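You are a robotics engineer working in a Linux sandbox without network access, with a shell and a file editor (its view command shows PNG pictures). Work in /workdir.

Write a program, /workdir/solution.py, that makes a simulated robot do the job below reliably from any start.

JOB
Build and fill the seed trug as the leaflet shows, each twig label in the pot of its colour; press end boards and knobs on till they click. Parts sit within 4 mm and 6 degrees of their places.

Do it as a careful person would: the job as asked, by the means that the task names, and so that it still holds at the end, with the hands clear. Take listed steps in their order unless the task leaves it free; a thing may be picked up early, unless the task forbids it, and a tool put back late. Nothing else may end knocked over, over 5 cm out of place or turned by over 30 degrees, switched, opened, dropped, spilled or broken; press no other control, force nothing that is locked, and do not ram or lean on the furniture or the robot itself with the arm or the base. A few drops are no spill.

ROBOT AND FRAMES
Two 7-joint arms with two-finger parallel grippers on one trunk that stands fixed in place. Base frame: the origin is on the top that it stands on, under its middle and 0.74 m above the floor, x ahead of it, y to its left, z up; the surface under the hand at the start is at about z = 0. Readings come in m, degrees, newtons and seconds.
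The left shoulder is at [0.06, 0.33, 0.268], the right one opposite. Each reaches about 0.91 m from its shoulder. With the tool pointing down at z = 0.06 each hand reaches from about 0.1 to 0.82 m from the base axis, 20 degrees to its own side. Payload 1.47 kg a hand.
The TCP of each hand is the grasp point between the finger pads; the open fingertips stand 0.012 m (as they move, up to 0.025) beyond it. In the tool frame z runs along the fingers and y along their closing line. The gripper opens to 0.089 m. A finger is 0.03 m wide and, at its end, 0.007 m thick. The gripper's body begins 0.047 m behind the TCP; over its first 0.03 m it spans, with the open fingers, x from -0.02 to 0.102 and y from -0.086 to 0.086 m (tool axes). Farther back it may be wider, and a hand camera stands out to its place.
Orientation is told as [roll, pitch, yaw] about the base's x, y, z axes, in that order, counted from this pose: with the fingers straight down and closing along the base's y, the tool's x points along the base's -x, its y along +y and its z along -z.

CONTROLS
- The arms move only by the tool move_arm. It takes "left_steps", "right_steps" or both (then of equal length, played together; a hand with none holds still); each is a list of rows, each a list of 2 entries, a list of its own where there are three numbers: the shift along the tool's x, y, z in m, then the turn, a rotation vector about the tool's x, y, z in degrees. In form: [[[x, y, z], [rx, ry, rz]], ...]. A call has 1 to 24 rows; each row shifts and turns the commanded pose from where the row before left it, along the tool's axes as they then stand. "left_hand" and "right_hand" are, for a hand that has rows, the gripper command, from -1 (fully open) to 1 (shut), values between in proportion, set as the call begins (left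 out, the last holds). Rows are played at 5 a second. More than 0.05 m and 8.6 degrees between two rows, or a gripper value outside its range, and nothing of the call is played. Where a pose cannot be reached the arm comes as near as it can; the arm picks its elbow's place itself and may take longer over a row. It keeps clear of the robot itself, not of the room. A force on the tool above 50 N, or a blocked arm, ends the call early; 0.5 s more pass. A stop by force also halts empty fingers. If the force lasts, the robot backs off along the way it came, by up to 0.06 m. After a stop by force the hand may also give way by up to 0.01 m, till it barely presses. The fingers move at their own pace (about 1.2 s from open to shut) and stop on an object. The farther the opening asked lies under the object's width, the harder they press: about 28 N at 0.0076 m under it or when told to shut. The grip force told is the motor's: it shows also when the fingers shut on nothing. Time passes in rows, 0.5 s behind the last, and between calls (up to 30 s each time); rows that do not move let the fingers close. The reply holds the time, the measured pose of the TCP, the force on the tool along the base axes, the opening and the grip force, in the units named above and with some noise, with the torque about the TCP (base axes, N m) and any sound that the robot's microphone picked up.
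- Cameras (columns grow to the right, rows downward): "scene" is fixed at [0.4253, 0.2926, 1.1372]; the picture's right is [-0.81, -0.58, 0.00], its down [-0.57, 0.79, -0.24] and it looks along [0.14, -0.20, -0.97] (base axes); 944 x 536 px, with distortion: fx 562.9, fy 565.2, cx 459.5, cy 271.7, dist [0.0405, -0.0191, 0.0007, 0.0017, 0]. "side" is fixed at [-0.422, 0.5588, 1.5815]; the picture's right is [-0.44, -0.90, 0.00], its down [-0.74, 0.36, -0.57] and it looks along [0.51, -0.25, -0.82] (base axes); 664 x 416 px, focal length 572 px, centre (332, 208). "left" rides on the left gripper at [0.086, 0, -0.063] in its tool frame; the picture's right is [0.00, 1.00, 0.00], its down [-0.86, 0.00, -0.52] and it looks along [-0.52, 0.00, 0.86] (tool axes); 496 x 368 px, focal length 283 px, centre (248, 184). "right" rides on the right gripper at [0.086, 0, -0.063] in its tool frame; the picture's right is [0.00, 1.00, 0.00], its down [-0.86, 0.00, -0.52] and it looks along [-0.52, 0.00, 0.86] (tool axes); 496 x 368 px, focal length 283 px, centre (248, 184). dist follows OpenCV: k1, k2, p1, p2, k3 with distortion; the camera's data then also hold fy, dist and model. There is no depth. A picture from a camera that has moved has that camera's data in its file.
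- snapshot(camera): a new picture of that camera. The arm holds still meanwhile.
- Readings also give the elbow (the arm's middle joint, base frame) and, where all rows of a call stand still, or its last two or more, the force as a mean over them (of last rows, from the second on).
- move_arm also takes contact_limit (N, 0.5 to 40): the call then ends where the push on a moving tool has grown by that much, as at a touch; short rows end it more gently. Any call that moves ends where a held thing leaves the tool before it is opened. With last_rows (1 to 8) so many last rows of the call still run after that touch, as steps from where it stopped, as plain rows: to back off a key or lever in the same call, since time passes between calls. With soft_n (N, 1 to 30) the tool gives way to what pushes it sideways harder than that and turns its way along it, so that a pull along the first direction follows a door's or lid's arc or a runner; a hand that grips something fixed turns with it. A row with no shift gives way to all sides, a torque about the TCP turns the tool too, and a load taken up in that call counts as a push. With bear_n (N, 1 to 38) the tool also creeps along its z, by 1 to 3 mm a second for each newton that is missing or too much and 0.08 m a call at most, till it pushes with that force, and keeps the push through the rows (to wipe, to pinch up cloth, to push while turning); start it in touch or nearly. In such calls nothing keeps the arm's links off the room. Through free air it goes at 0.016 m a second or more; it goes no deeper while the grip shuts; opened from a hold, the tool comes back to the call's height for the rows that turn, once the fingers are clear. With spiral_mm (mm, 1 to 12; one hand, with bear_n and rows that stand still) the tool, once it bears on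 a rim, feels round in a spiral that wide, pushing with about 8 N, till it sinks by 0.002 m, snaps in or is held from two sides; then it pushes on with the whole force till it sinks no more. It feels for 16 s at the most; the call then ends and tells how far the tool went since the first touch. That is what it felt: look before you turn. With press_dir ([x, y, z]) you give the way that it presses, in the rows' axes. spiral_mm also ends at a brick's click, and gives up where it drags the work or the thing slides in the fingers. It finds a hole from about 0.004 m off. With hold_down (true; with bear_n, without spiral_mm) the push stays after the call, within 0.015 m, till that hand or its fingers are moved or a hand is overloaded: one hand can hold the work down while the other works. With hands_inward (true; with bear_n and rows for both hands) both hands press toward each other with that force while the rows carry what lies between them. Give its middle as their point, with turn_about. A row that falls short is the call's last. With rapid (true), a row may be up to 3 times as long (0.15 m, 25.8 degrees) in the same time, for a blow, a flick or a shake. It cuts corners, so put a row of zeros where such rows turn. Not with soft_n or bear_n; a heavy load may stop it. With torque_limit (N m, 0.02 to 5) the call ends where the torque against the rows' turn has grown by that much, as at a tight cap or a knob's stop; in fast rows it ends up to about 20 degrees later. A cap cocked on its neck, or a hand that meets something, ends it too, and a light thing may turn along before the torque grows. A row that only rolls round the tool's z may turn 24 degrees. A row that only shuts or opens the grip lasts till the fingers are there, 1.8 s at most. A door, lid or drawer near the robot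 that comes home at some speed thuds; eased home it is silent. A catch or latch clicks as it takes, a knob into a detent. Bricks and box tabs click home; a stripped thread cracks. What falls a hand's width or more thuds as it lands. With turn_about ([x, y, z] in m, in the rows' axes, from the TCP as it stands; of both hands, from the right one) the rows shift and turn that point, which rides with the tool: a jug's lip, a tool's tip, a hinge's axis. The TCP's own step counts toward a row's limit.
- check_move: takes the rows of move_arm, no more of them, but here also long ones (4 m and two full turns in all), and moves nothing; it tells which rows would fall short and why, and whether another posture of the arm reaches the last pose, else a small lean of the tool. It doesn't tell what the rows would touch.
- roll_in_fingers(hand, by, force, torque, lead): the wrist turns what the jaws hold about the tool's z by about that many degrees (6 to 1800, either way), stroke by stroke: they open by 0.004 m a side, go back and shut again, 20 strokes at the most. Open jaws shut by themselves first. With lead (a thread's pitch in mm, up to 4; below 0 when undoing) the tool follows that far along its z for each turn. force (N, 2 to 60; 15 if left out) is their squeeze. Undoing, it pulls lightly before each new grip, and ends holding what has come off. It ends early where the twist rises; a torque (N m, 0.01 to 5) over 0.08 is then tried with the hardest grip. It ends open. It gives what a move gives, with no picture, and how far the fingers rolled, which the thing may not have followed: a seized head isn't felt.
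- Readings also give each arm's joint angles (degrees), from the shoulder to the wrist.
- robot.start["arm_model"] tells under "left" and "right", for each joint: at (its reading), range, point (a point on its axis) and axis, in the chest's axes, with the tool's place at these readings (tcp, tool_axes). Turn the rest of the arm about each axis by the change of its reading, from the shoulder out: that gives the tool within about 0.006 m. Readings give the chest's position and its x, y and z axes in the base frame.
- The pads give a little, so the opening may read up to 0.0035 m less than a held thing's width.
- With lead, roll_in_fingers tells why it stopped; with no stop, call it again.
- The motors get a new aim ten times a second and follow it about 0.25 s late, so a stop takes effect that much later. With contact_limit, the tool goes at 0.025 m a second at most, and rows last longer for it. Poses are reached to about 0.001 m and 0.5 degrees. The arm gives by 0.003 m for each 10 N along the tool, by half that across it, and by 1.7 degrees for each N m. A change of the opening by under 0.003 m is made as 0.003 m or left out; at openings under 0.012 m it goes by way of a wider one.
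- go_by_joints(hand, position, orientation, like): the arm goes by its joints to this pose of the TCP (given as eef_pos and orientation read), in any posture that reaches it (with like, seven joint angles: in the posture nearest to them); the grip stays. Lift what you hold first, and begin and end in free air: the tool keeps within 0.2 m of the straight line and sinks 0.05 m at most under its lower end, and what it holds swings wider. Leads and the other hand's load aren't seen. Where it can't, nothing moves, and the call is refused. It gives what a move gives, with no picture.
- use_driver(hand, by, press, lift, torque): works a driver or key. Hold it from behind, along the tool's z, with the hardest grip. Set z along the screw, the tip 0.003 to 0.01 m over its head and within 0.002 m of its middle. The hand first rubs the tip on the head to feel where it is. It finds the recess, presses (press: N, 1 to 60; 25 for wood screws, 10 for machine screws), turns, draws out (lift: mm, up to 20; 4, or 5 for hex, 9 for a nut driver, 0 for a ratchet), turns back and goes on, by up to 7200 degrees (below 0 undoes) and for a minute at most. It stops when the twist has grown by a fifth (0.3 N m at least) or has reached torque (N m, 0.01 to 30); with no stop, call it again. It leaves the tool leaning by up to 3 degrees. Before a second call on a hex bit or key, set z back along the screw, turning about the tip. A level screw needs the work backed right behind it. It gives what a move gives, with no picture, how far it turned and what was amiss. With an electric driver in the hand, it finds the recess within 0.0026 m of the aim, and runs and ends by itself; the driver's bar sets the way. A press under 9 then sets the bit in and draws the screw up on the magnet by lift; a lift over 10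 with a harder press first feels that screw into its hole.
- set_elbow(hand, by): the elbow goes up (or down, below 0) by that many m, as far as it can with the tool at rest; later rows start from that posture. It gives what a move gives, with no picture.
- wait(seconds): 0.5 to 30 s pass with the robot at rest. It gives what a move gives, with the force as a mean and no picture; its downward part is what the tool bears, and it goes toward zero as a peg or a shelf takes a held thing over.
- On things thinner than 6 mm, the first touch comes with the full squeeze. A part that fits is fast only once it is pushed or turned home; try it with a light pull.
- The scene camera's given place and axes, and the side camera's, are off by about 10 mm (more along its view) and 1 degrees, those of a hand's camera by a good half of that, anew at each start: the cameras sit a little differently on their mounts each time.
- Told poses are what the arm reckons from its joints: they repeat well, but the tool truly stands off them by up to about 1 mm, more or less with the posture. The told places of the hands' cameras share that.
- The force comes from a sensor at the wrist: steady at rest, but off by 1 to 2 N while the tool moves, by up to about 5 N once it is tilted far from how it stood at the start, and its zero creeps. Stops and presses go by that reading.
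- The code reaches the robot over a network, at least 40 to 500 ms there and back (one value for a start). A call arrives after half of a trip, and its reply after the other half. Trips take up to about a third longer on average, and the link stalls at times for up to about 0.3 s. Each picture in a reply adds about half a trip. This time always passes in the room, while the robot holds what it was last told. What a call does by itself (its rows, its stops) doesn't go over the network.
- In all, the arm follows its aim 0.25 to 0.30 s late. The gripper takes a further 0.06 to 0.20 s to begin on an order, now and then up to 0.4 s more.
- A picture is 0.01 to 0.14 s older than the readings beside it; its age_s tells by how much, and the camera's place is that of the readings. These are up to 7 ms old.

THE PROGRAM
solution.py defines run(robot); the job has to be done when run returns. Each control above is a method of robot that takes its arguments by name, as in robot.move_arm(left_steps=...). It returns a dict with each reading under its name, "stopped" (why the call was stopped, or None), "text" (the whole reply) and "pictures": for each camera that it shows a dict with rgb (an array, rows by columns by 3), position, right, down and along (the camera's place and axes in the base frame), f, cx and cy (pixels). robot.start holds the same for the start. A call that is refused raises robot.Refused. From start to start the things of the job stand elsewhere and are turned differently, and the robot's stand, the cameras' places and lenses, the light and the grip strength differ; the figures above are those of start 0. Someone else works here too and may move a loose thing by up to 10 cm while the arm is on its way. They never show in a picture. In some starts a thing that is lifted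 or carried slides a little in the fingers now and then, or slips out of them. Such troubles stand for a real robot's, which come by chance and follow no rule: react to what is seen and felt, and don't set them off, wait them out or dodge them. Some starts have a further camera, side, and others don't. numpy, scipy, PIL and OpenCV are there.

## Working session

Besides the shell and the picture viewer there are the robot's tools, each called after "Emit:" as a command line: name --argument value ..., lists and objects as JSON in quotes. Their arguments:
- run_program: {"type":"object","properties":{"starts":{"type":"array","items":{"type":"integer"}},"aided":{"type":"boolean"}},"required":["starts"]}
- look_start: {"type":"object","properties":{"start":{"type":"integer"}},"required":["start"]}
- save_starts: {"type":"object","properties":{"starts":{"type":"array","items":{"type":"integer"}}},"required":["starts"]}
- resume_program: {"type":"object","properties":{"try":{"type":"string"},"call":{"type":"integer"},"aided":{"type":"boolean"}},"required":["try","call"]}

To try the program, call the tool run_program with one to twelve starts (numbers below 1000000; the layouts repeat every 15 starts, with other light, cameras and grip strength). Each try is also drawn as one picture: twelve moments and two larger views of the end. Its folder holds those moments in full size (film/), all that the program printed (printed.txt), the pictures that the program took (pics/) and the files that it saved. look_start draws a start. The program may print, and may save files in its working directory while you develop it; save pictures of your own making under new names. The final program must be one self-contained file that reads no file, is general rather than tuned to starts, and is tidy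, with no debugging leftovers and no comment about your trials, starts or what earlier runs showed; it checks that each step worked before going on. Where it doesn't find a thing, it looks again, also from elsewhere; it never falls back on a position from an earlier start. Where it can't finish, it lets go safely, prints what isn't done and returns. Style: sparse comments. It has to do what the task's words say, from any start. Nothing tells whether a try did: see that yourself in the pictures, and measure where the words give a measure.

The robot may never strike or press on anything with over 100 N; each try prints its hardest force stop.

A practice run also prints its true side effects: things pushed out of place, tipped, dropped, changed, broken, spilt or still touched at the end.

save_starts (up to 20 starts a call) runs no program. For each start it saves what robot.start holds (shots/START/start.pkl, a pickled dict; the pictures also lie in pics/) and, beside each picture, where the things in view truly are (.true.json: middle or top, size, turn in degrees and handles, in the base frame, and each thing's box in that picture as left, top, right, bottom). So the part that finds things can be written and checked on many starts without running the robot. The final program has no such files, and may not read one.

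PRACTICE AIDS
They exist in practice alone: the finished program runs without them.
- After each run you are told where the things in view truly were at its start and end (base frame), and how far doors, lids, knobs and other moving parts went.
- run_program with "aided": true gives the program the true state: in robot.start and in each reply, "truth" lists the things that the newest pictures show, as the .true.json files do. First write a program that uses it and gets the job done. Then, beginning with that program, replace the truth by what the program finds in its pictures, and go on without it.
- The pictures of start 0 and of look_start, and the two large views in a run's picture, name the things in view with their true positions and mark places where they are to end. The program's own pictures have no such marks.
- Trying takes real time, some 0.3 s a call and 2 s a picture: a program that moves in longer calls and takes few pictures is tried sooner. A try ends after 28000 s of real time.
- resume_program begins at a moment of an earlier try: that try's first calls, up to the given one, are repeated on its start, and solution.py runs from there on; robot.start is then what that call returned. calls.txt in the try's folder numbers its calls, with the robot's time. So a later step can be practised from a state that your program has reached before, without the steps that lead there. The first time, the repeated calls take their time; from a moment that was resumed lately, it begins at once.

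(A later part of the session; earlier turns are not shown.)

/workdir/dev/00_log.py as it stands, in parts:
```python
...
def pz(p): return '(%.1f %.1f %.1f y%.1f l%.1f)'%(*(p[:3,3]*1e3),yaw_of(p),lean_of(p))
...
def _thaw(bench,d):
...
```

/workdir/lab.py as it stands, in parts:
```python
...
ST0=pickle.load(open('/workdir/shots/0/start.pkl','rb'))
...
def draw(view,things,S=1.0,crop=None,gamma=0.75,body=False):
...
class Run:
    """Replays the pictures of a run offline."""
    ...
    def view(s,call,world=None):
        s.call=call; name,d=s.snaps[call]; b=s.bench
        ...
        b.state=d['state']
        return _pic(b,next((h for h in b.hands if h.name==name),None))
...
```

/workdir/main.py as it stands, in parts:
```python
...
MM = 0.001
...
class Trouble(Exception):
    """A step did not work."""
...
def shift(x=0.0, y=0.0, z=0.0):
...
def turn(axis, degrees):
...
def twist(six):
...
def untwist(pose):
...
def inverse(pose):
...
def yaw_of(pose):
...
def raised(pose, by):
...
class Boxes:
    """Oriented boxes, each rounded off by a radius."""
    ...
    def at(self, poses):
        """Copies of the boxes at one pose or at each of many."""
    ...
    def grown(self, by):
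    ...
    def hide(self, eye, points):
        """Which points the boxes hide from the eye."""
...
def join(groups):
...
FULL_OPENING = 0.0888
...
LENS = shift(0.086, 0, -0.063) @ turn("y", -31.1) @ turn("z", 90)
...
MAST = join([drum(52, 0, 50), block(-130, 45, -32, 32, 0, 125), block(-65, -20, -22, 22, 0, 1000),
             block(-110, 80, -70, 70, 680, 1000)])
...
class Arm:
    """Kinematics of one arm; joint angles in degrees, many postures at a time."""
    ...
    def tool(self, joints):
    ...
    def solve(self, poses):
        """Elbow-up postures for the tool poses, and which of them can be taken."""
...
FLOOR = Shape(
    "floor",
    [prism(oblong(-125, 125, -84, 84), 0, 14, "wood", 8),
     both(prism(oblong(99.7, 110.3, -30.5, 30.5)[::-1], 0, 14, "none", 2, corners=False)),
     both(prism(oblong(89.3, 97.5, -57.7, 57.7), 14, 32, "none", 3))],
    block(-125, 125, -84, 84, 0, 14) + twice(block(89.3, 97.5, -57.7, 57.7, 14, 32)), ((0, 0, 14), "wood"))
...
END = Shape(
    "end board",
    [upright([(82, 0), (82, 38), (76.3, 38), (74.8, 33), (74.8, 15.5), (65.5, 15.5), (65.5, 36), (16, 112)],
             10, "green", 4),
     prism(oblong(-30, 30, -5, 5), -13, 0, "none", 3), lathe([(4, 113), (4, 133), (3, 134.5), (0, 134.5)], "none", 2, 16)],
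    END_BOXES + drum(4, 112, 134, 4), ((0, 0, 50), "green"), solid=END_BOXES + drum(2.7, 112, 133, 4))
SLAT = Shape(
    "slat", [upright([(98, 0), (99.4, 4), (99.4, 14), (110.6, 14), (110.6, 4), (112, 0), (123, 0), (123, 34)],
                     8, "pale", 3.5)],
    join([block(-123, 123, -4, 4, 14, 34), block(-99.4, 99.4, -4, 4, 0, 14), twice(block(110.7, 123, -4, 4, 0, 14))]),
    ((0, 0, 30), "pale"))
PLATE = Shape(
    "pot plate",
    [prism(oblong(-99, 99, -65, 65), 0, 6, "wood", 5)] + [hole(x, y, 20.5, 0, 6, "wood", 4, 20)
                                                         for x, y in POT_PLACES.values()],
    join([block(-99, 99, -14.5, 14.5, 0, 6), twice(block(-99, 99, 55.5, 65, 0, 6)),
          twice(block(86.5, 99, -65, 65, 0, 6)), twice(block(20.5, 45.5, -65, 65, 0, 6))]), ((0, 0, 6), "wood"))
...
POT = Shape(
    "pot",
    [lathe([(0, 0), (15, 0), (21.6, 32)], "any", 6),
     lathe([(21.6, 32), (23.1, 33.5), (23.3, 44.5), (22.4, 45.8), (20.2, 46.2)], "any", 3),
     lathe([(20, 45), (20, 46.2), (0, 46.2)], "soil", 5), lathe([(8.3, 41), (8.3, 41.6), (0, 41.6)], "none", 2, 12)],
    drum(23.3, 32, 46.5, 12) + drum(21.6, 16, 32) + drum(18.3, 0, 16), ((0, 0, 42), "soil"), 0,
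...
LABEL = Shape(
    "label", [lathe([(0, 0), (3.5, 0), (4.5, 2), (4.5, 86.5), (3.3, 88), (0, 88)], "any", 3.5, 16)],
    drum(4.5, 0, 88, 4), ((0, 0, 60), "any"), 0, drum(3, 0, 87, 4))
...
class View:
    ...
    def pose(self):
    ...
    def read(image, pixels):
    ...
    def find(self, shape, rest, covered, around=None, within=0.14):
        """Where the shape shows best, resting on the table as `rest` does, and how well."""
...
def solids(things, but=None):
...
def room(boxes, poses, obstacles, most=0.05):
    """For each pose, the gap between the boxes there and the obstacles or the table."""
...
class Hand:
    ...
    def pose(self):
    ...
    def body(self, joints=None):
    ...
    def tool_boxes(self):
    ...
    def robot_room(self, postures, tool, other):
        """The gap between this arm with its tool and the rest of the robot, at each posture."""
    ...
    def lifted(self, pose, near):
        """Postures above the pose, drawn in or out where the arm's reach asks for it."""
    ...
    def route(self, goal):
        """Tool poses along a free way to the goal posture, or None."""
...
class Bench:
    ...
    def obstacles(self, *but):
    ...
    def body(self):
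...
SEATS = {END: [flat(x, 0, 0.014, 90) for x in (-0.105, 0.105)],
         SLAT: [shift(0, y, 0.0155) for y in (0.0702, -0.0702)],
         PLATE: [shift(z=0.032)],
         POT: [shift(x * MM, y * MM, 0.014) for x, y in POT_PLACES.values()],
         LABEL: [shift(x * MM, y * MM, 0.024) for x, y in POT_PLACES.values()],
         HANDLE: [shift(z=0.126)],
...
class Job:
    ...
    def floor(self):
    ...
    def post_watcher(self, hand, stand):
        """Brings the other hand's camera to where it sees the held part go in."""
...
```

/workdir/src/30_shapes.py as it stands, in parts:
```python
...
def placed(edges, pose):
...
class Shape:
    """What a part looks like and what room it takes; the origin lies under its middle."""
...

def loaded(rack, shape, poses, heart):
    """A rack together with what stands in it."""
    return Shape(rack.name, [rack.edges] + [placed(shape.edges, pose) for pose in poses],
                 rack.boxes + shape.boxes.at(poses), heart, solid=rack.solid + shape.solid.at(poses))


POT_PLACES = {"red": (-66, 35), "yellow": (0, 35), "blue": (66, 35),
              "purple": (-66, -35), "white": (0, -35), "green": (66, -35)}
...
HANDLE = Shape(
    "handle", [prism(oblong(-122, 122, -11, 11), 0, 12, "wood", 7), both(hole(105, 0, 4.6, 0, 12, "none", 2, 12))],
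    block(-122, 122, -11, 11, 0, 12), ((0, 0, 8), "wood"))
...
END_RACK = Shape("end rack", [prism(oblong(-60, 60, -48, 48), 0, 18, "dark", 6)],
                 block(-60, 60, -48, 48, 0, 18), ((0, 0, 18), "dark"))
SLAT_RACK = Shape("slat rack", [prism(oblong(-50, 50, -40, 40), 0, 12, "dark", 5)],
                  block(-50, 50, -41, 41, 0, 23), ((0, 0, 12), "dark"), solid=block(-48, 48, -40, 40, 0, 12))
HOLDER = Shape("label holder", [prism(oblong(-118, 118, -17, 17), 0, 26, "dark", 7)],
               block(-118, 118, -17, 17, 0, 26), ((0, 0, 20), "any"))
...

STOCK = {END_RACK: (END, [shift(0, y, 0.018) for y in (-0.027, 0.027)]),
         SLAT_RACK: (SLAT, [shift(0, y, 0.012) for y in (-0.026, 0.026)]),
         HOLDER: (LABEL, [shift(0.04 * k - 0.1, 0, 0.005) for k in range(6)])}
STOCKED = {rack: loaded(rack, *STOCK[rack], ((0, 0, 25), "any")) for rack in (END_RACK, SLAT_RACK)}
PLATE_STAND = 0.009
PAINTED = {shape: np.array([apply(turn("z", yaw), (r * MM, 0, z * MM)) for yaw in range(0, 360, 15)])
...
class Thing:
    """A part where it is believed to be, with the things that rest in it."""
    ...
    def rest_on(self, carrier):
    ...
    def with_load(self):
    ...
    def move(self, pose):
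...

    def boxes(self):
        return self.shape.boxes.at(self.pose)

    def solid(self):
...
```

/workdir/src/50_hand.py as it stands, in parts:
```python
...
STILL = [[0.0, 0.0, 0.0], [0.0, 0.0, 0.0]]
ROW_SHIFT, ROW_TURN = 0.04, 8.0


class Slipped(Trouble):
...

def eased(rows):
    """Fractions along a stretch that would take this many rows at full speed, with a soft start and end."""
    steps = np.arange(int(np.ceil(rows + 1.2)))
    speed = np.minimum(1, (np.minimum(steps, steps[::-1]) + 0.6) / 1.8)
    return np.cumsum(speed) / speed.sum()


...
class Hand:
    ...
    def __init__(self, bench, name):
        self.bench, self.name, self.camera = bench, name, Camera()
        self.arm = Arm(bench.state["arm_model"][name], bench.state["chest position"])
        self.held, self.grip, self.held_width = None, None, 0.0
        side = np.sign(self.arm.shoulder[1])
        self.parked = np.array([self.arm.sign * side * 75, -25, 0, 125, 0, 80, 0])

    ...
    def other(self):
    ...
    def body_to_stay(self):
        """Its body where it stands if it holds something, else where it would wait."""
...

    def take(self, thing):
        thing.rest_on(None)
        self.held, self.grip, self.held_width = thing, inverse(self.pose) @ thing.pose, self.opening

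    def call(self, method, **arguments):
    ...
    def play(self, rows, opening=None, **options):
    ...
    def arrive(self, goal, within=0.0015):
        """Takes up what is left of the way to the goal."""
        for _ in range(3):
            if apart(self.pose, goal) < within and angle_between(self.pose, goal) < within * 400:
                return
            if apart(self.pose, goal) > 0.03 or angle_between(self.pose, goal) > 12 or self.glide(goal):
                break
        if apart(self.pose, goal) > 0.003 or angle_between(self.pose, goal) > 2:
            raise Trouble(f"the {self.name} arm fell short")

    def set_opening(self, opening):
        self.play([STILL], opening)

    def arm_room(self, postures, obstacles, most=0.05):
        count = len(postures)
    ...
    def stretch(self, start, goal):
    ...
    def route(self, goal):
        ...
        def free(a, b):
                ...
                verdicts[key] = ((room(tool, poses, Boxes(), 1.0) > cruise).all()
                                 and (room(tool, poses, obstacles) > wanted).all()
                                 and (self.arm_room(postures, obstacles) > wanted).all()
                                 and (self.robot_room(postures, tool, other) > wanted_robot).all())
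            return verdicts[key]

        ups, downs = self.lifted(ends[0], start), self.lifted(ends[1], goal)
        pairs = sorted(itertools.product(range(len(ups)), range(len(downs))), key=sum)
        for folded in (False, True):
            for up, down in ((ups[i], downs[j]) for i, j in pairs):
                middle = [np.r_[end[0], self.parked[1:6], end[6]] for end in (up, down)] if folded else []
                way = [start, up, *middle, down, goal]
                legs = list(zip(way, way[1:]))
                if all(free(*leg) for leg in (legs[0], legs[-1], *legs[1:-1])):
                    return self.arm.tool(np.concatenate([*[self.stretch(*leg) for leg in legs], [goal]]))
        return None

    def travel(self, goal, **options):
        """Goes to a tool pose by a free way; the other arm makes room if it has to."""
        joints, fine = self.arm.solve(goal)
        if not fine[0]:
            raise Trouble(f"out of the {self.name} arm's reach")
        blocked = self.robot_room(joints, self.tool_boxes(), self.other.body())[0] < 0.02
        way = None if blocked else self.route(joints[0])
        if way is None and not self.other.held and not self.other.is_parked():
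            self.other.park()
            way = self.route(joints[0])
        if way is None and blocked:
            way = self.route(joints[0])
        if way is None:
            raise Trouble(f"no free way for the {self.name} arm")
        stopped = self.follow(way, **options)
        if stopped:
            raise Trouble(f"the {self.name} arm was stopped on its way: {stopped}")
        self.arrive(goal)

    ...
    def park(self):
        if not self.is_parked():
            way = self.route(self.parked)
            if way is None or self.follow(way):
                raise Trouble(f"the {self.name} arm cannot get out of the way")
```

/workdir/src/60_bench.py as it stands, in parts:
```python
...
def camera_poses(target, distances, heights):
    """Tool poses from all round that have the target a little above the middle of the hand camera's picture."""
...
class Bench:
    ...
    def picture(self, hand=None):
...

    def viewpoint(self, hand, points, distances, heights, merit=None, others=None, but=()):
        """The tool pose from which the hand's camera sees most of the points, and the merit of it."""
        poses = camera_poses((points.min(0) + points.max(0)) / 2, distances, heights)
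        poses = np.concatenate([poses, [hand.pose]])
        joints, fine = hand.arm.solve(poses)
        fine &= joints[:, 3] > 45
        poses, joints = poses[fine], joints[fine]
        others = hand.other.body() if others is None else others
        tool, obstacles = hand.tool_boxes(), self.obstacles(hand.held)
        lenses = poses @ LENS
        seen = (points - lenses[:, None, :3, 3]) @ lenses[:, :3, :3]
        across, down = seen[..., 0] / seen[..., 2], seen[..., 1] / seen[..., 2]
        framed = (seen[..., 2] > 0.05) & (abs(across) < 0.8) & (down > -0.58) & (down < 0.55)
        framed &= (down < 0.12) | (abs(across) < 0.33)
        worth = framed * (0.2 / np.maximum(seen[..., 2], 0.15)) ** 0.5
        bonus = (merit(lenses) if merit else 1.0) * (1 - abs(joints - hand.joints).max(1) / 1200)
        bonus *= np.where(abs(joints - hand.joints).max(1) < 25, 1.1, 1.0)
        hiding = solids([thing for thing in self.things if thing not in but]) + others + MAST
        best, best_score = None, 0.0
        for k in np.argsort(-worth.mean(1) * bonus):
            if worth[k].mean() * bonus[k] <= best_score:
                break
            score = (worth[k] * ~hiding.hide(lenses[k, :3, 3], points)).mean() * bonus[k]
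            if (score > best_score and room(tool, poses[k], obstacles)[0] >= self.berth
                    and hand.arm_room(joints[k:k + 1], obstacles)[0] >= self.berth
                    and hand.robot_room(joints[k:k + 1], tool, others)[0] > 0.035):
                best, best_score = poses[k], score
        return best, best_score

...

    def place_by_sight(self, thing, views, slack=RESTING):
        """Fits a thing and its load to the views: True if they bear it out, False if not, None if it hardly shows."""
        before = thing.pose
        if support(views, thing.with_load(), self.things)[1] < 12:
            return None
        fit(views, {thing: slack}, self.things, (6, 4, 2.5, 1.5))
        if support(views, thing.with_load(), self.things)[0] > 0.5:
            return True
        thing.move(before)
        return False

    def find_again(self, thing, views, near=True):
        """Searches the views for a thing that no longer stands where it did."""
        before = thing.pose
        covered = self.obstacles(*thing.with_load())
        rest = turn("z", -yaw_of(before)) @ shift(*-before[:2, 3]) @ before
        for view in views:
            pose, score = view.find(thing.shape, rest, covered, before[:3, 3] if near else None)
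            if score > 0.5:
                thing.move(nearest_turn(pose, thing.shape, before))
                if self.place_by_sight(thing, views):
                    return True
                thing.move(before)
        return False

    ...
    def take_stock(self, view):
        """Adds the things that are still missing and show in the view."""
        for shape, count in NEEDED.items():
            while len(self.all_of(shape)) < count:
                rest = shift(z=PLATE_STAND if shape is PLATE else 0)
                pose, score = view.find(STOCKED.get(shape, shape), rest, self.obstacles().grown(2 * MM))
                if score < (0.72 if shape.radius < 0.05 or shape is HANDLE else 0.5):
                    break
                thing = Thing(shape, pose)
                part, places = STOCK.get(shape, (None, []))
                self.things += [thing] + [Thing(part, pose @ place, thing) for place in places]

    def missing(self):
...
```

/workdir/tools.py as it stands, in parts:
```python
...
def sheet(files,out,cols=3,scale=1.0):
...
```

View /workdir/runs/010_start0/film.png

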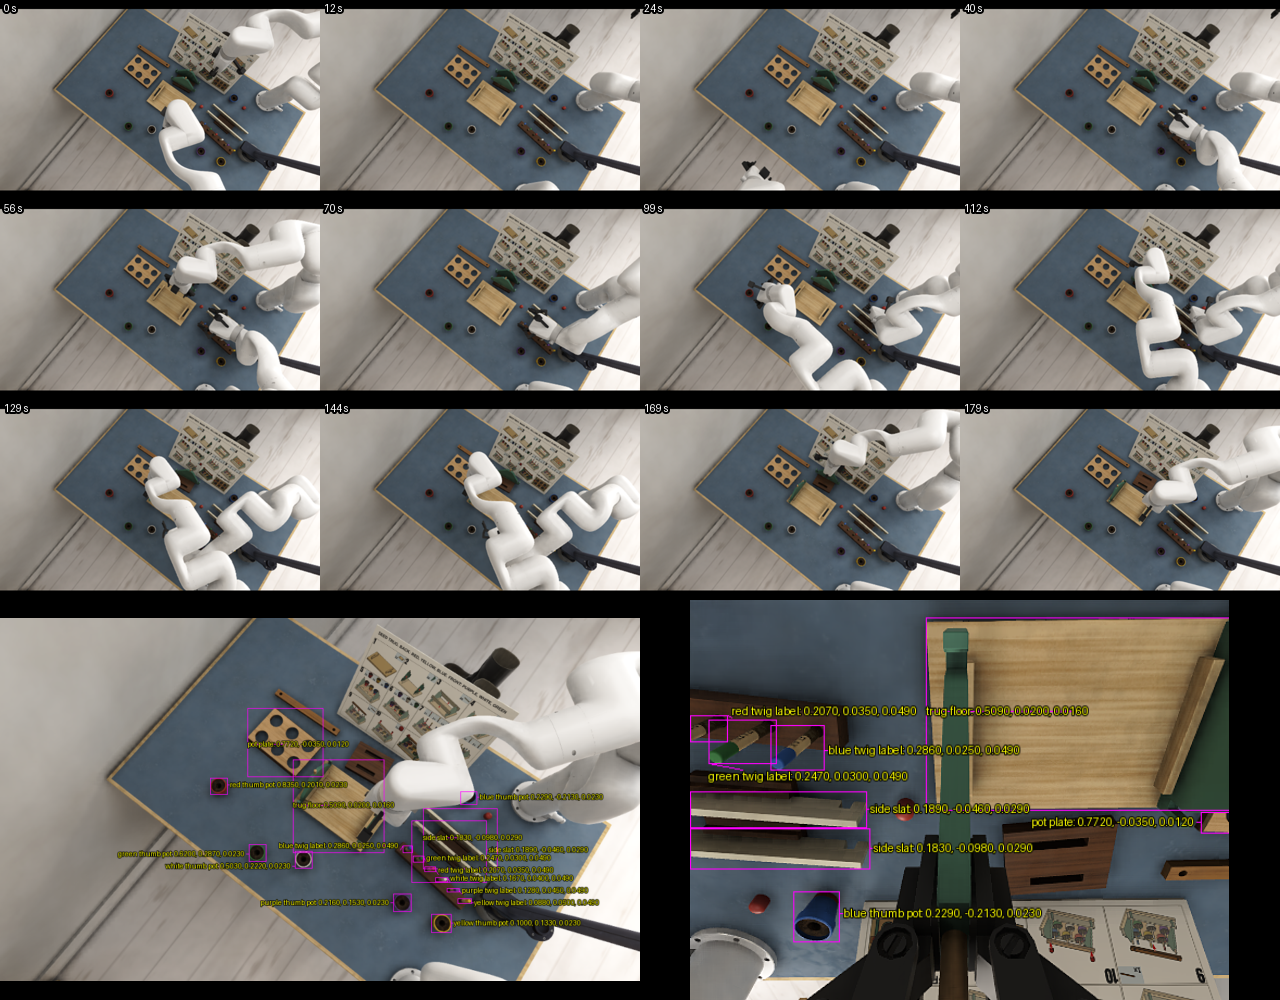

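```bash
cd /workdir; cat runs/010_start0/printed.txt; ls runs/010_start0/pics; cat tools.py
```

```text
Traceback (most recent call last):
  File "solution.py", line 1532, in run
    for seat in SEATS[sh]: mount(j,[t for t in b.all_of(sh) if t.carrier is not j.floor],seat)
                           ~~~~~^^^^^^^^^^^^^^^^^^^^^^^^^^^^^^^^^^^^^^^^^^^^^^^^^^^^^^^^^^^^^^
  File "solution.py", line 1510, in mount
    hand.travel(plan.leave.above); j.post_watcher(hand,plan.leave)
                                   ~~~~~~~~~~~~~~^^^^^^^^^^^^^^^^^
  File "solution.py", line 1414, in post_watcher
    hand.other.travel(pose)
    ~~~~~~~~~~~~~~~~~^^^^^^
  File "solution.py", line 999, in travel
    raise Trouble(f"no free way for the {self.name} arm")
<run_path>.Trouble: no free way for the left arm

real 122 s cpu 24 s
000_left.json
000_left.png
000_right.json
000_right.png
000_scene.json
000_scene.png
000_side.json
000_side.png
007_scene.json
007_scene.png
011_left.json
011_left.png
015_left.json
015_left.png
018_left.json
018_left.png
022_right.json
022_right.png
026_right.json
026_right.png
033_right.json
033_right.png
036_right.json
036_right.png
041_left.json
041_left.png
043_right.json
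043_right.png
050_left.json
050_left.png
061_right.json
061_right.png
062_left.json
062_left.png
064_right.json
064_right.png
065_left.json
065_left.png
069_right.json
069_right.png
070_left.json
070_left.png
072_right.json
072_right.png
073_left.json
073_left.png
077_right.json
077_right.png
084_right.json
084_right.png
import numpy as np, json, pickle, cv2, glob, os
from PIL import Image
def load_cam(png):
    c=json.load(open(png.replace('.png','.json')))
    c['rgb']=np.array(Image.open(png).convert('RGB'))
    return c
def ray(c,uv):
    uv=np.atleast_2d(np.array(uv,float))
    K=np.array([[c['f'],0,c['cx']],[0,c.get('fy',c['f']),c['cy']],[0,0,1]])
    n=cv2.undistortPoints(uv.reshape(-1,1,2),K,np.array(c.get('dist',[0]*5),float)).reshape(-1,2)
    return n[:,:1]*np.array(c['right'])+n[:,1:]*np.array(c['down'])+np.array(c['along'])
def onz(c,uv,z):
    d=ray(c,uv);p=np.array(c['position']);return p+d*((z-p[2])/d[:,2:])
def tri(obs):
    A=np.zeros((3,3));b=np.zeros(3)
    for c,uv in obs:
        d=ray(c,uv)[0];d/=np.linalg.norm(d);M=np.eye(3)-np.outer(d,d);A+=M;b+=M@np.array(c['position'])
    return np.linalg.solve(A,b)
def sheet(files,out,cols=3,scale=1.0):
    ims=[Image.open(f).convert('RGB') if isinstance(f,str) else Image.fromarray(f) for f in files]
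    ims=[i.resize((int(i.width*scale),int(i.height*scale)),Image.LANCZOS) for i in ims]
    w=max(i.width for i in ims);h=max(i.height for i in ims)
    W=Image.new('RGB',(w*cols,h*((len(ims)+cols-1)//cols)))
    for k,i in enumerate(ims): W.paste(i,((k%cols)*w,(k//cols)*h))
    W.save(out)
def zoom(c,crop,S=4,gamma=0.6,grid=20):
    im=c['rgb'] if isinstance(c,dict) else c
    im=(255*(im/255.)**gamma).astype(np.uint8)
    x0,y0,x1,y1=crop
    im=cv2.resize(im[y0:y1,x0:x1],None,fx=S,fy=S,interpolation=cv2.INTER_CUBIC)
    if grid:
        for x in range(-(-x0//grid)*grid,x1,grid):
            X=int((x-x0+.5)*S);cv2.line(im,(X,0),(X,8),(255,255,0),1);cv2.putText(im,str(x),(X-12,20),0,.4,(255,255,0),1)
        for y in range(-(-y0//grid)*grid,y1,grid):
            Y=int((y-y0+.5)*S);cv2.line(im,(0,Y),(8,Y),(255,255,0),1);cv2.putText(im,str(y),(10,Y+4),0,.4,(255,255,0),1)
    return im
```

```bash
cd /workdir && cat > t_v.py <<'E'
from lab import *
r=Run(sys.argv[1]); ims=[]
for c in map(int,sys.argv[2:]):
    v=r.view(c); ims.append(draw(v,r.bench.things,1.0 if v.size[0]>600 else 1.3))
sheet(ims,'v/a.png',cols=2 if len(ims)>1 else 1)
E
OMP_NUM_THREADS=1 python t_v.py 010 48 49 55 56
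```

```text
(no output)
```

View /workdir/v/a.png

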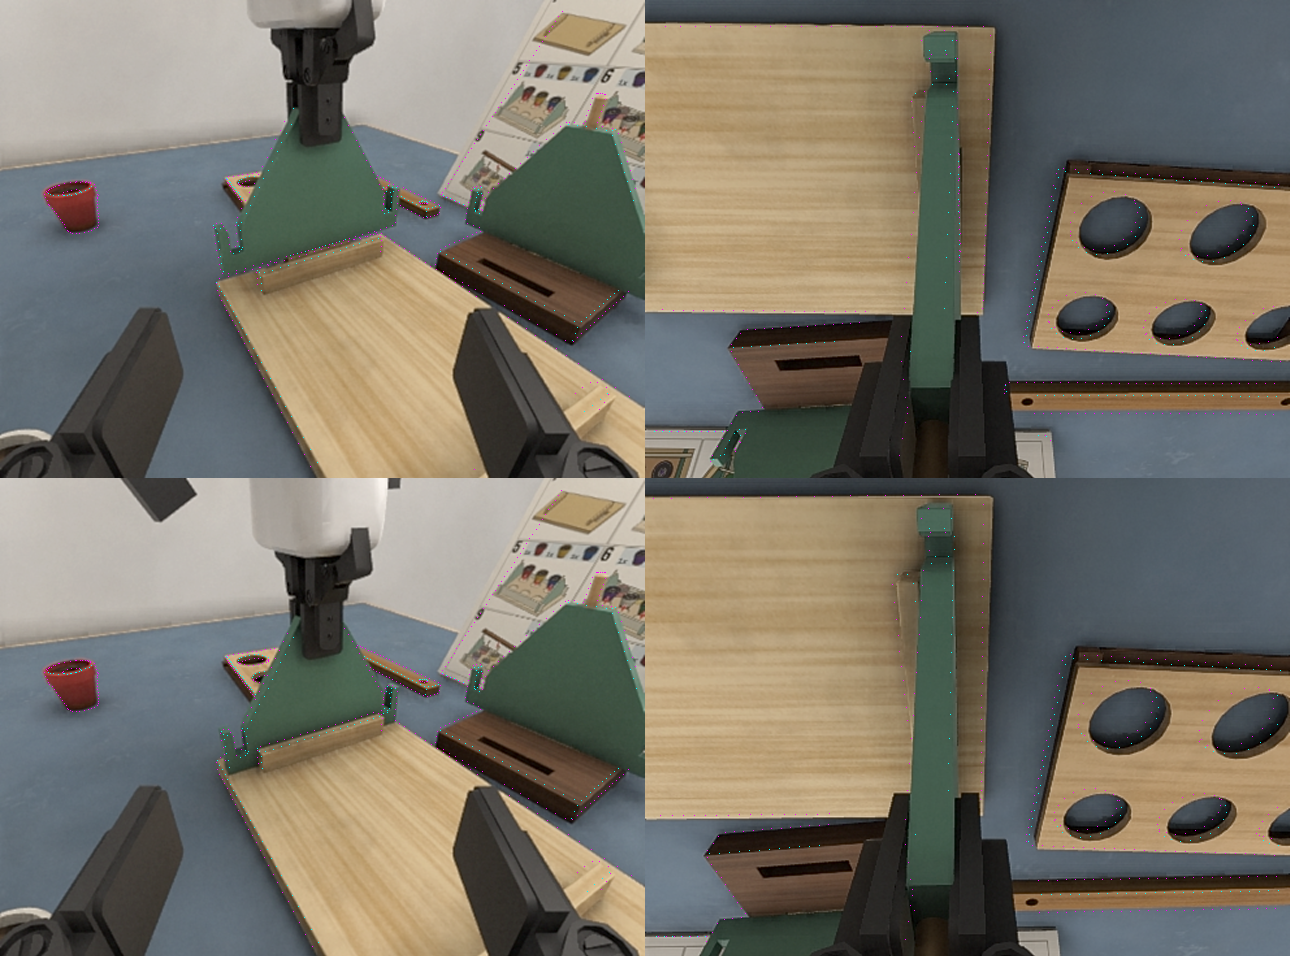

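```bash
cd /workdir && head -c 1500 runs/010_start0/calls.txt; echo; cat t_plan.py t_find.py; ls cache runs; python - <<'E'
import pickle,json,glob
s=pickle.load(open('shots/0/start.pkl','rb')); print([k for k in s]); print(s['arm_model']['left']['range'])
print(open(glob.glob('shots/0/**/*scene*.true.json',recursive=True)[0]).read()[:900])
E
```

```text
1 2.0 s move_arm
2 5.7 s go_by_joints
3 7.7 s move_arm
4 11.5 s go_by_joints
5 11.6 s snapshot
6 23.9 s move_arm
7 27.3 s move_arm
8 27.4 s snapshot
9 31.1 s move_arm
10 34.7 s move_arm
11 34.8 s snapshot
12 39.9 s move_arm
13 40.0 s snapshot
14 44.7 s move_arm
15 48.9 s move_arm
16 49.0 s snapshot
17 52.7 s move_arm
18 56.1 s move_arm
19 56.2 s snapshot
20 60.4 s move_arm
21 64.4 s move_arm
22 68.8 s move_arm
23 70.2 s move_arm
24 70.3 s snapshot
25 84.3 s move_arm
26 84.4 s snapshot
27 89.1 s move_arm
28 93.5 s move_arm
29 95.0 s move_arm
30 95.0 s snapshot
31 97.8 s move_arm
32 97.8 s snapshot
33 98.9 s set_elbow
34 99.8 s set_elbow
35 101.9 s move_arm
36 106.0 s move_arm
37 106.0 s snapshot
38 111.6 s move_arm
39 113.0 s move_arm
40 116.2 s move_arm
41 119.9 s move_arm
42 120.7 s move_arm
43 124.4 s move_arm
44 128.8 s move_arm
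45 128.9 s snapshot
46 129.0 s snapshot
47 130.7 s move_arm
48 130.8 s snapshot
49 130.9 s snapshot
50 132.4 s move_arm
51 135.9 s move_arm
52 135.9 s snapshot
53 136.0 s snapshot
54 138.8 s move_arm
55 138.8 s snapshot
56 138.9 s snapshot
57 141.1 s move_arm
58 144.3 s move_arm
59 144.4 s snapshot
60 146.1 s move_arm
61 150.7 s move_arm
62 154.9 s move_arm
63 159.0 s move_arm
64 162.8 s move_arm
65 162.9 s snapshot
66 168.5 s move_arm
67 169.9 s move_arm
68 173.1 s move_arm
69 176.8 s move_arm
70 178.8 s move_arm

from lab import *
Q={h:[-72.5,-25,-2,125,-.8,80,.9] for h in HANDS}
class R:
    start=dict(ST0)
for h in HANDS:
    R.start[h+'_joint angles']=Q[h]
def world(f):
    b=Bench(R);c='cache/'+f.split('/')[1]+'.pkl'
    if os.path.exists(c): _thaw(b,pickle.load(open(c,'rb')));return b
    v=View(load_cam(f),b.scene,body_of(ST0,Q).grown(.01));b.take_stock(v);b.table=v.table_top()
    os.makedirs('cache',exist_ok=True);pickle.dump(_freeze(b),open(c,'wb'));return b
if __name__=='__main__':
  for f in sorted(glob.glob('runs/00[78]_*/pics/007_scene.png'))[int(sys.argv[1]):int(sys.argv[2])]:
    b=world(f);fl=b.all_of(FLOOR)[0];o=[];t0=time.time()
    for sh,seats in SEATS.items():
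        o.append(sh.name[:5]+':')
        for t,seat in zip(b.all_of(sh),seats):
            p=best_plan(b,t,fl.pose@seat)
            o.append('--(%.2f,%.2f)'%tuple(t.pose[:2,3]) if p is None else '%s%.0f/%.1f'%(p.hand.name[0],180-lean_of(p.grasp.pose),p.cost))
            t.rest_on(fl);t.move(fl.pose@seat)
    print(f[9:16],[m.name for m in b.missing()],*o,'%.0fs'%(time.time()-t0))
from lab import *
st=pickle.load(open('shots/0/start.pkl','rb'))
Q={h:[-72.5,-25,-2,125,-.8,80,.9] for h in HANDS}
ims=[]
for f in sorted(glob.glob('runs/00[78]_*/pics/007_scene.png'))[int(sys.argv[1]):int(sys.argv[2])]:
    t0=time.time();v=View(load_cam(f),Camera(),body_of(st,Q).grown(0.005));things=[];log=[]
    def look(shape,rest=np.eye(4)):
        t=time.time();p,s=v.find(shape,rest,join([t.boxes() for t in things]));log.append('%s %.2f'%(shape.name[:3],s));return p,s
    for sh,rest in ((FLOOR,np.eye(4)),(LEAFLET,np.eye(4)),(PLATE,shift(z=PLATE_STAND))):
        things.append(Thing(sh,look(sh,rest)[0]))
    for rack,(part,poses) in STOCK.items():
        p,s=look(STOCKED.get(rack,rack));r=Thing(rack,p);things+=[r]+[Thing(part,p@q,r) for q in poses]
    for sh in [HANDLE]+[POT]*7+[KNOB]*3:
        p,s=look(sh)
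        if s>.55: things.append(Thing(sh,p))
    print(f[5:16],' '.join(log))
    ims.append(draw(v,things,body=False))
sheet(ims,'v/a.png',3,.66)
cache:
007_start5.pkl
008_start15.pkl
008_start16.pkl
008_start17.pkl
008_start18.pkl
008_start19.pkl
008_start21.pkl
008_start22.pkl
008_start23.pkl
008_start24.pkl
008_start25.pkl
008_start26.pkl
008_start27.pkl

runs:
002_start13
003_start0
004_start3
005_start0
006_start0
007_start5
008_start15
008_start16
008_start17
008_start18
008_start19
008_start21
008_start22
008_start23
008_start24
008_start25
008_start26
008_start27
009_start0
010_start0
['stopped', 'text', 'time', 'left_eef_pos', 'left_orientation', 'left_ft_force', 'left_moment', 'left_grip_width', 'left_grasp_force', 'left_joint angles', 'left_elbow', 'right_eef_pos', 'right_orientation', 'right_ft_force', 'right_moment', 'right_grip_width', 'right_grasp_force', 'right_joint angles', 'right_elbow', 'chest position', 'chest axes', 'pictures', 'arm_model']
[[-175.0, 175.0], [-116.0, 118.0], [-175.0, 175.0], [-3.0, 181.0], [-175.0, 175.0], [-95.0, 178.0], [-175.0, 175.0]]
{"time_s": 0.0, "things": [{"name": "trug floor", "centre": [0.509, 0.02, 0.016], "size": [0.25, 0.168, 0.032], "yaw": 0.0, "tilt": 0, "foot_top_z": [0.0, 0.032], "box": [432, 209, 579, 304]}, {"name": "side slat", "centre": [0.189, -0.046, 0.029], "size": [0.246, 0.008, 0.034], "yaw": 174.0, "tilt": 0, "foot_top_z": [0.012, 0.046], "box": [607, 299, 717, 390]}, {"name": "side slat", "centre": [0.183, -0.098, 0.029], "size": [0.246, 0.008, 0.034], "yaw": 174.0, "tilt": 0, "foot_top_z": [0.012, 0.046], "box": [624, 279, 733, 370]}, {"name": "pot plate", "centre": [0.772, -0.035, 0.012], "size": [0.198, 0.13, 0.006], "yaw": 177.0, "tilt": 0, "foot_top_z": [0.009, 0.015], "box": [365, 133, 476, 234]},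 {"name": "red thumb pot", "centre": [0.835, 0.201, 0.023], "size": [0.047, 0.047, 0.046], "yaw": 154.0, "tilt": 0, "foot_top_z": [0.0, 0.047], "box": [310, 236, 335, 260]}, {"name": "red twig 
```

```bash
cd /workdir && cat > layouts.py <<'E'
from lab import *
NAMES={'trug floor':FLOOR,'side slat':SLAT,'pot plate':PLATE,'thumb pot':POT,'twig label':LABEL}
def truth(n):
    T=[]
    for f in glob.glob(f'shots/{n}/**/*.true.json',recursive=True):
        for t in json.load(open(f))['things']:
            if not any(t['name']==u['name'] and np.allclose(t['centre'],u['centre']) for u in T): T.append(t)
    return T
if __name__=='__main__':
    for n in range(15):
        T=truth(n); print(n,len(T),sorted({t['name'] for t in T if 'pot' not in t['name'] and 'label' not in t['name']}),sum('thumb' in t['name'] for t in T),sum('label' in t['name'] for t in T))
E
OMP_NUM_THREADS=1 python layouts.py
```

```text
0 16 ['side slat', 'trug floor'] 6 6
1 16 ['side slat', 'trug floor'] 6 6
2 16 ['side slat', 'trug floor'] 6 6
3 16 ['side slat', 'trug floor'] 6 6
4 16 ['side slat', 'trug floor'] 6 6
5 16 ['side slat', 'trug floor'] 6 6
6 16 ['side slat', 'trug floor'] 6 6
7 16 ['side slat', 'trug floor'] 6 6
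8 16 ['side slat', 'trug floor'] 6 6
9 16 ['side slat', 'trug floor'] 6 6
10 16 ['side slat', 'trug floor'] 6 6
11 16 ['side slat', 'trug floor'] 6 6
12 16 ['side slat', 'trug floor'] 6 6
13 16 ['side slat', 'trug floor'] 6 6
14 16 ['side slat', 'trug floor'] 6 6
```

```bash
cd /workdir && cat > t_r.py <<'E'
from lab import *
r=Run('010'); b=r.bench; _thaw=globals().get('_thaw')
_thaw(b,r.final); b.state=r.final['state']
j=Job(r); j.bench=b
L,R_=b.hands; print(R_.held,pz(R_.pose),R_.joints,R_.arm.solve(R_.pose)[0].round())
class S: pass
s=S(); s.part=j.floor.pose@SEATS[END][0 if abs((j.floor.pose@SEATS[END][0])[0,3]-.4)<.05 else 1]; s.above=R_.pose; s.tool=raised(R_.pose,-.095)
L.set_opening=lambda o:None
def tr(p):
    q=L.arm.solve(p)[0];print(pz(p),q.round(),L.robot_room(q,L.tool_boxes(),R_.body()),room(L.tool_boxes(),p,b.obstacles()),room(L.tool_boxes(),p,Boxes(),1))
    print([pz(L.arm.tool(x)[0]) for x in L.lifted(p,q[0])]); print(L.route(q[0]) is not None)
    for x in L.lifted(p,q[0]): print(L.robot_room(x[None],L.tool_boxes(),R_.body()),room(L.tool_boxes(),L.arm.tool(x),b.obstacles()))
L.travel=tr
j.post_watcher(R_,s)
E
OMP_NUM_THREADS=1 python t_r.py
```

```text
end board (407.1 21.2 210.5 y89.2 l179.9) [  6.5   7.3  40.5 113.1  -5.5  61.5 -39.8] [[ 45.   6.  -0. 113.  -0.  61. -44.]]
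(251.3 -19.7 211.2 y-165.0 l132.1) [[ 84.  -7.   1. 136. -50.  71. -54.]] [0.04347207] [0.05] [0.17294152]
['(251.3 -19.7 211.2 y-165.0 l132.1)', '(251.3 -19.7 251.2 y-165.0 l132.1)', '(251.3 -19.7 301.2 y-165.0 l132.1)', '(251.3 -19.7 371.2 y-165.0 l132.1)', '(251.3 -19.7 451.2 y-165.0 l132.1)', '(251.3 -19.7 551.2 y-165.0 l132.1)']
False
[0.04347207] [0.05]
[0.03868429] [0.05]
[0.03328927] [0.05]
[0.02033628] [0.05]
[-0.01229356] [0.05]
[-0.08016515] [0.05]
```

```bash
cd /workdir && python - <<'E'
import re
s=open('src/60_bench.py').read()
a=s.index('    def viewpoint('); b=s.index('    def place_by_sight(')
s=s[:a]+'''    def viewpoints(self, hand, points, distances, heights, merit, others, but):
        """Tool poses from which the hand's camera sees the points, as (merit, hand, pose), the best first."""
        poses = camera_poses((points.min(0) + points.max(0)) / 2, distances, heights)
        poses = np.concatenate([poses, [hand.pose]])
        joints, fine = hand.arm.solve(poses)
        tool, obstacles = hand.tool_boxes(), self.obstacles(hand.held)
        fine &= joints[:, 3] > 45
        fine[fine] = room(tool, poses[fine], obstacles) >= self.berth
        poses, joints = poses[fine], joints[fine]
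        if not len(poses):
            return []
        elbow_room = hand.robot_room(joints, tool, others)
        fine = (hand.arm_room(joints, obstacles) >= self.berth) & (elbow_room > 0.035)
        lenses = poses @ LENS
        seen = (points - lenses[:, None, :3, 3]) @ lenses[:, :3, :3]
        across, down = seen[..., 0] / seen[..., 2], seen[..., 1] / seen[..., 2]
        framed = (seen[..., 2] > 0.05) & (abs(across) < 0.8) & (down > -0.58) & (down < 0.55)
        framed &= (down < 0.12) | (abs(across) < 0.33)
        worth = framed * (0.2 / np.maximum(seen[..., 2], 0.15)) ** 0.5
        way = abs(joints - hand.joints).max(1)
        bonus = merit(lenses) * (1 - way / 1200) * np.where(way < 25, 1.1, 1.0) * (0.7 + 5 * elbow_room)
        hiding = solids([thing for thing in self.things if thing not in but]) + others + MAST
        likely = [k for k in np.argsort(-worth.mean(1) * bonus) if fine[k]][:150]
        scores = {k: (worth[k] * ~hiding.hide(lenses[k, :3, 3], points)).mean() * bonus[k] for k in likely}
        chosen = []
        for k in sorted(scores, key=lambda k: -scores[k]):
            if scores[k] > 0.02 and all(abs(joints[k] - joints[other]).max() > 35 for other in chosen):
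                chosen.append(k)
        return [(scores[k], hand, poses[k]) for k in chosen[:5]]

    def go_to_look(self, viewpoints):
        """Brings a hand to the best of the viewpoints that it can get to; returns that hand, or None."""
        for _, hand, pose in sorted(viewpoints, key=lambda viewpoint: -viewpoint[0]):
            try:
                hand.set_opening(FULL_OPENING)
                hand.travel(pose)
                return hand
            except Barred:
                continue
        return None

    def look_at(self, points, distances=(0.24, 0.32, 0.42), heights=(45, 60, 75), merit=lambda lenses: 1.0,
                hands=None, but=()):
        """A picture of the points by the free hand that sees them best."""
        hand = self.go_to_look([
            viewpoint for hand in hands or self.hands if not hand.held
            for viewpoint in self.viewpoints(hand, points, distances, heights, merit, hand.other.body_to_stay(), but)])
        if not hand:
            raise Trouble("no place to look from")
        return self.picture(hand)

'''+s[b:]
s=s.replace('''        covered = self.obstacles(*thing.with_load())
        rest = turn("z", -yaw_of(before)) @ shift(*-before[:2, 3]) @ before
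        for view in views:
            pose, score = view.find(thing.shape, rest, covered, before[:3, 3] if near else None)
''','''        covered = self.obstacles(*thing.with_load())
        rest = turn("z", -yaw_of(before)) @ shift(*-before[:2, 3]) @ before
        for view in views:
            pose, score = view.find(thing.whole(), rest, covered, before[:3, 3] if near else None)
''')
s=s.replace('''                pose, score = view.find(STOCKED.get(shape, shape), rest, self.obstacles().grown(2 * MM))
                if score < (0.72 if shape.radius < 0.05 or shape is HANDLE else 0.5):
                    break
                thing = Thing(shape, pose)
                part, places = STOCK.get(shape, (None, []))
                self.things += [thing] + [Thing(part, pose @ place, thing) for place in places]
''','''                thing = Thing(shape, rest)
                for part, place in STOCK.get(shape, []):
                    Thing(part, place, thing)
                pose, score = view.find(thing.whole(), rest, self.obstacles().grown(2 * MM))
                if score < (0.72 if shape.radius < 0.05 or shape is HANDLE else 0.5):
                    break
                thing.move(pose)
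                self.things += thing.with_load()
''')
open('src/60_bench.py','w').write(s)

s=open('src/30_shapes.py').read()
a=s.index('def loaded('); b=s.index('POT_PLACES =')
s=s[:a]+s[b:]
a=s.index('STOCK = {'); b=s.index('PLATE_STAND =')
s=s[:a]+'''STOCK = {END_RACK: [(END, shift(0, y, 0.018)) for y in (-0.027, 0.027)],
         SLAT_RACK: [(SLAT, shift(0, y, 0.012)) for y in (-0.026, 0.026)],
         HOLDER: [(LABEL, shift(0.04 * k - 0.1, 0, 0.005)) for k in range(6)]}
'''+s[b:]
s=s.replace('''    def boxes(self):
        return self.shape.boxes.at(self.pose)
''','''    def whole(self):
        """Its shape together with what rests in it."""
        if not self.load or self.shape is HOLDER:
            return self.shape
        parts = [(part.shape, inverse(self.pose) @ part.pose) for part in self.with_load()]
        return Shape(self.shape.name, [placed(shape.edges, pose) for shape, pose in parts],
                     join(shape.boxes.at(pose) for shape, pose in parts), ((0, 0, 25), "any"),
                     solid=join(shape.solid.at(pose) for shape, pose in parts))

    def boxes(self):
        return self.shape.boxes.at(self.pose)
''')
open('src/30_shapes.py','w').write(s)

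s=open('src/50_hand.py').read()
s=s.replace('''def eased(rows):''','''class Barred(Trouble):
    """An arm cannot get to where it was sent."""


def eased(rows):''')
s=s.replace('''raise Trouble(f"the {self.name} arm fell short")''','''raise Barred(f"the {self.name} arm fell short")''')
s=s.replace('''raise Trouble(f"out of the''','''raise Barred(f"out of the''').replace('raise Trouble(f"no free way','raise Barred(f"no free way').replace('raise Trouble(f"the {self.name} arm was stopped','raise Barred(f"the {self.name} arm was stopped').replace('raise Trouble(f"the {self.name} arm cannot','raise Barred(f"the {self.name} arm cannot')
s=s.replace('''        self.held, self.grip, self.held_width = None, None, 0.0
''','''        self.held, self.grasp, self.grip, self.held_width = None, None, None, 0.0
''')
s=s.replace('''    def take(self, thing):
        thing.rest_on(None)
        self.held, self.grip, self.held_width = thing, inverse(self.pose) @ thing.pose, self.opening
''','''    def take(self, thing, grasp):
        thing.rest_on(None)
        self.held, self.grasp, self.held_width = thing, grasp, self.opening
        self.grip = inverse(self.pose) @ thing.pose
        self.square_grip()

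    def square_grip(self):
        """The flat pads leave a part only a slide along them and a turn about their closing line."""
        self.grip = twist(untwist(self.grip @ self.grasp.pose) * SLIDING) @ inverse(self.grasp.pose)
        self.held.move(self.pose @ self.grip)
''')
s=s.replace('''ROW_SHIFT, ROW_TURN = 0.04, 8.0
''','''ROW_SHIFT, ROW_TURN = 0.04, 8.0
SLIDING = np.array([1, 0, 1, 0, 1, 0])
''')
s=s.replace('''    def set_opening(self, opening):
        self.play([STILL], opening)
''','''    def set_opening(self, opening):
        if abs(opening - self.opening) > 0.002:
            self.play([STILL], opening)
''')
s=s.replace('''        for folded in (False, True):
            for up, down in ((ups[i], downs[j]) for i, j in pairs):
                middle = [np.r_[end[0], self.parked[1:6], end[6]] for end in (up, down)] if folded else []
                way = [start, up, *middle, down, goal]
                legs = list(zip(way, way[1:]))
                if all(free(*leg) for leg in (legs[0], legs[-1], *legs[1:-1])):
                    return self.arm.tool(np.concatenate([*[self.stretch(*leg) for leg in legs], [goal]]))
        return None
''','''        pairs = [(ups[i], downs[j]) for i, j in pairs]
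        ways = [[up, down] for up, down in pairs]
        ways += [[up, *[np.r_[end[0], self.parked[1:6], end[6]] for end in (up, down)], down] for up, down in pairs]
        for up, down in pairs[:12] * 5:
            middle = up + (down - up) * self.bench.chance.random(7) + self.bench.chance.normal(size=7) * DETOUR
            joints, fine = self.arm.solve(self.arm.tool(middle))
            if fine[0] and abs(joints[0] - middle).max() < 40:
                ways.append([up, joints[0], down])
        for way in ways:
            legs = list(zip([start, *way], [*way, goal]))
            if all(free(*leg) for leg in (legs[0], legs[-1], *legs[1:-1])):
                return self.arm.tool(np.concatenate([*[self.stretch(*leg) for leg in legs], [goal]]))
        return None
''')
open('src/50_hand.py','w').write(s)
E
grep -n "solve" src/*.py | wc -l; OMP_NUM_THREADS=1 python - <<'E'
import sys; sys.path.insert(0,'/workdir')
from lab import *
a=Arm(ST0['arm_model']['left'],ST0['chest position']); p=a.tool(np.array([10,20,0,100,0,60,10.]))
t=time.time()
for k in range(20): a.solve(p)
print((time.time()-t)/20)
E
```

```text
11
0.0017731308937072754
```

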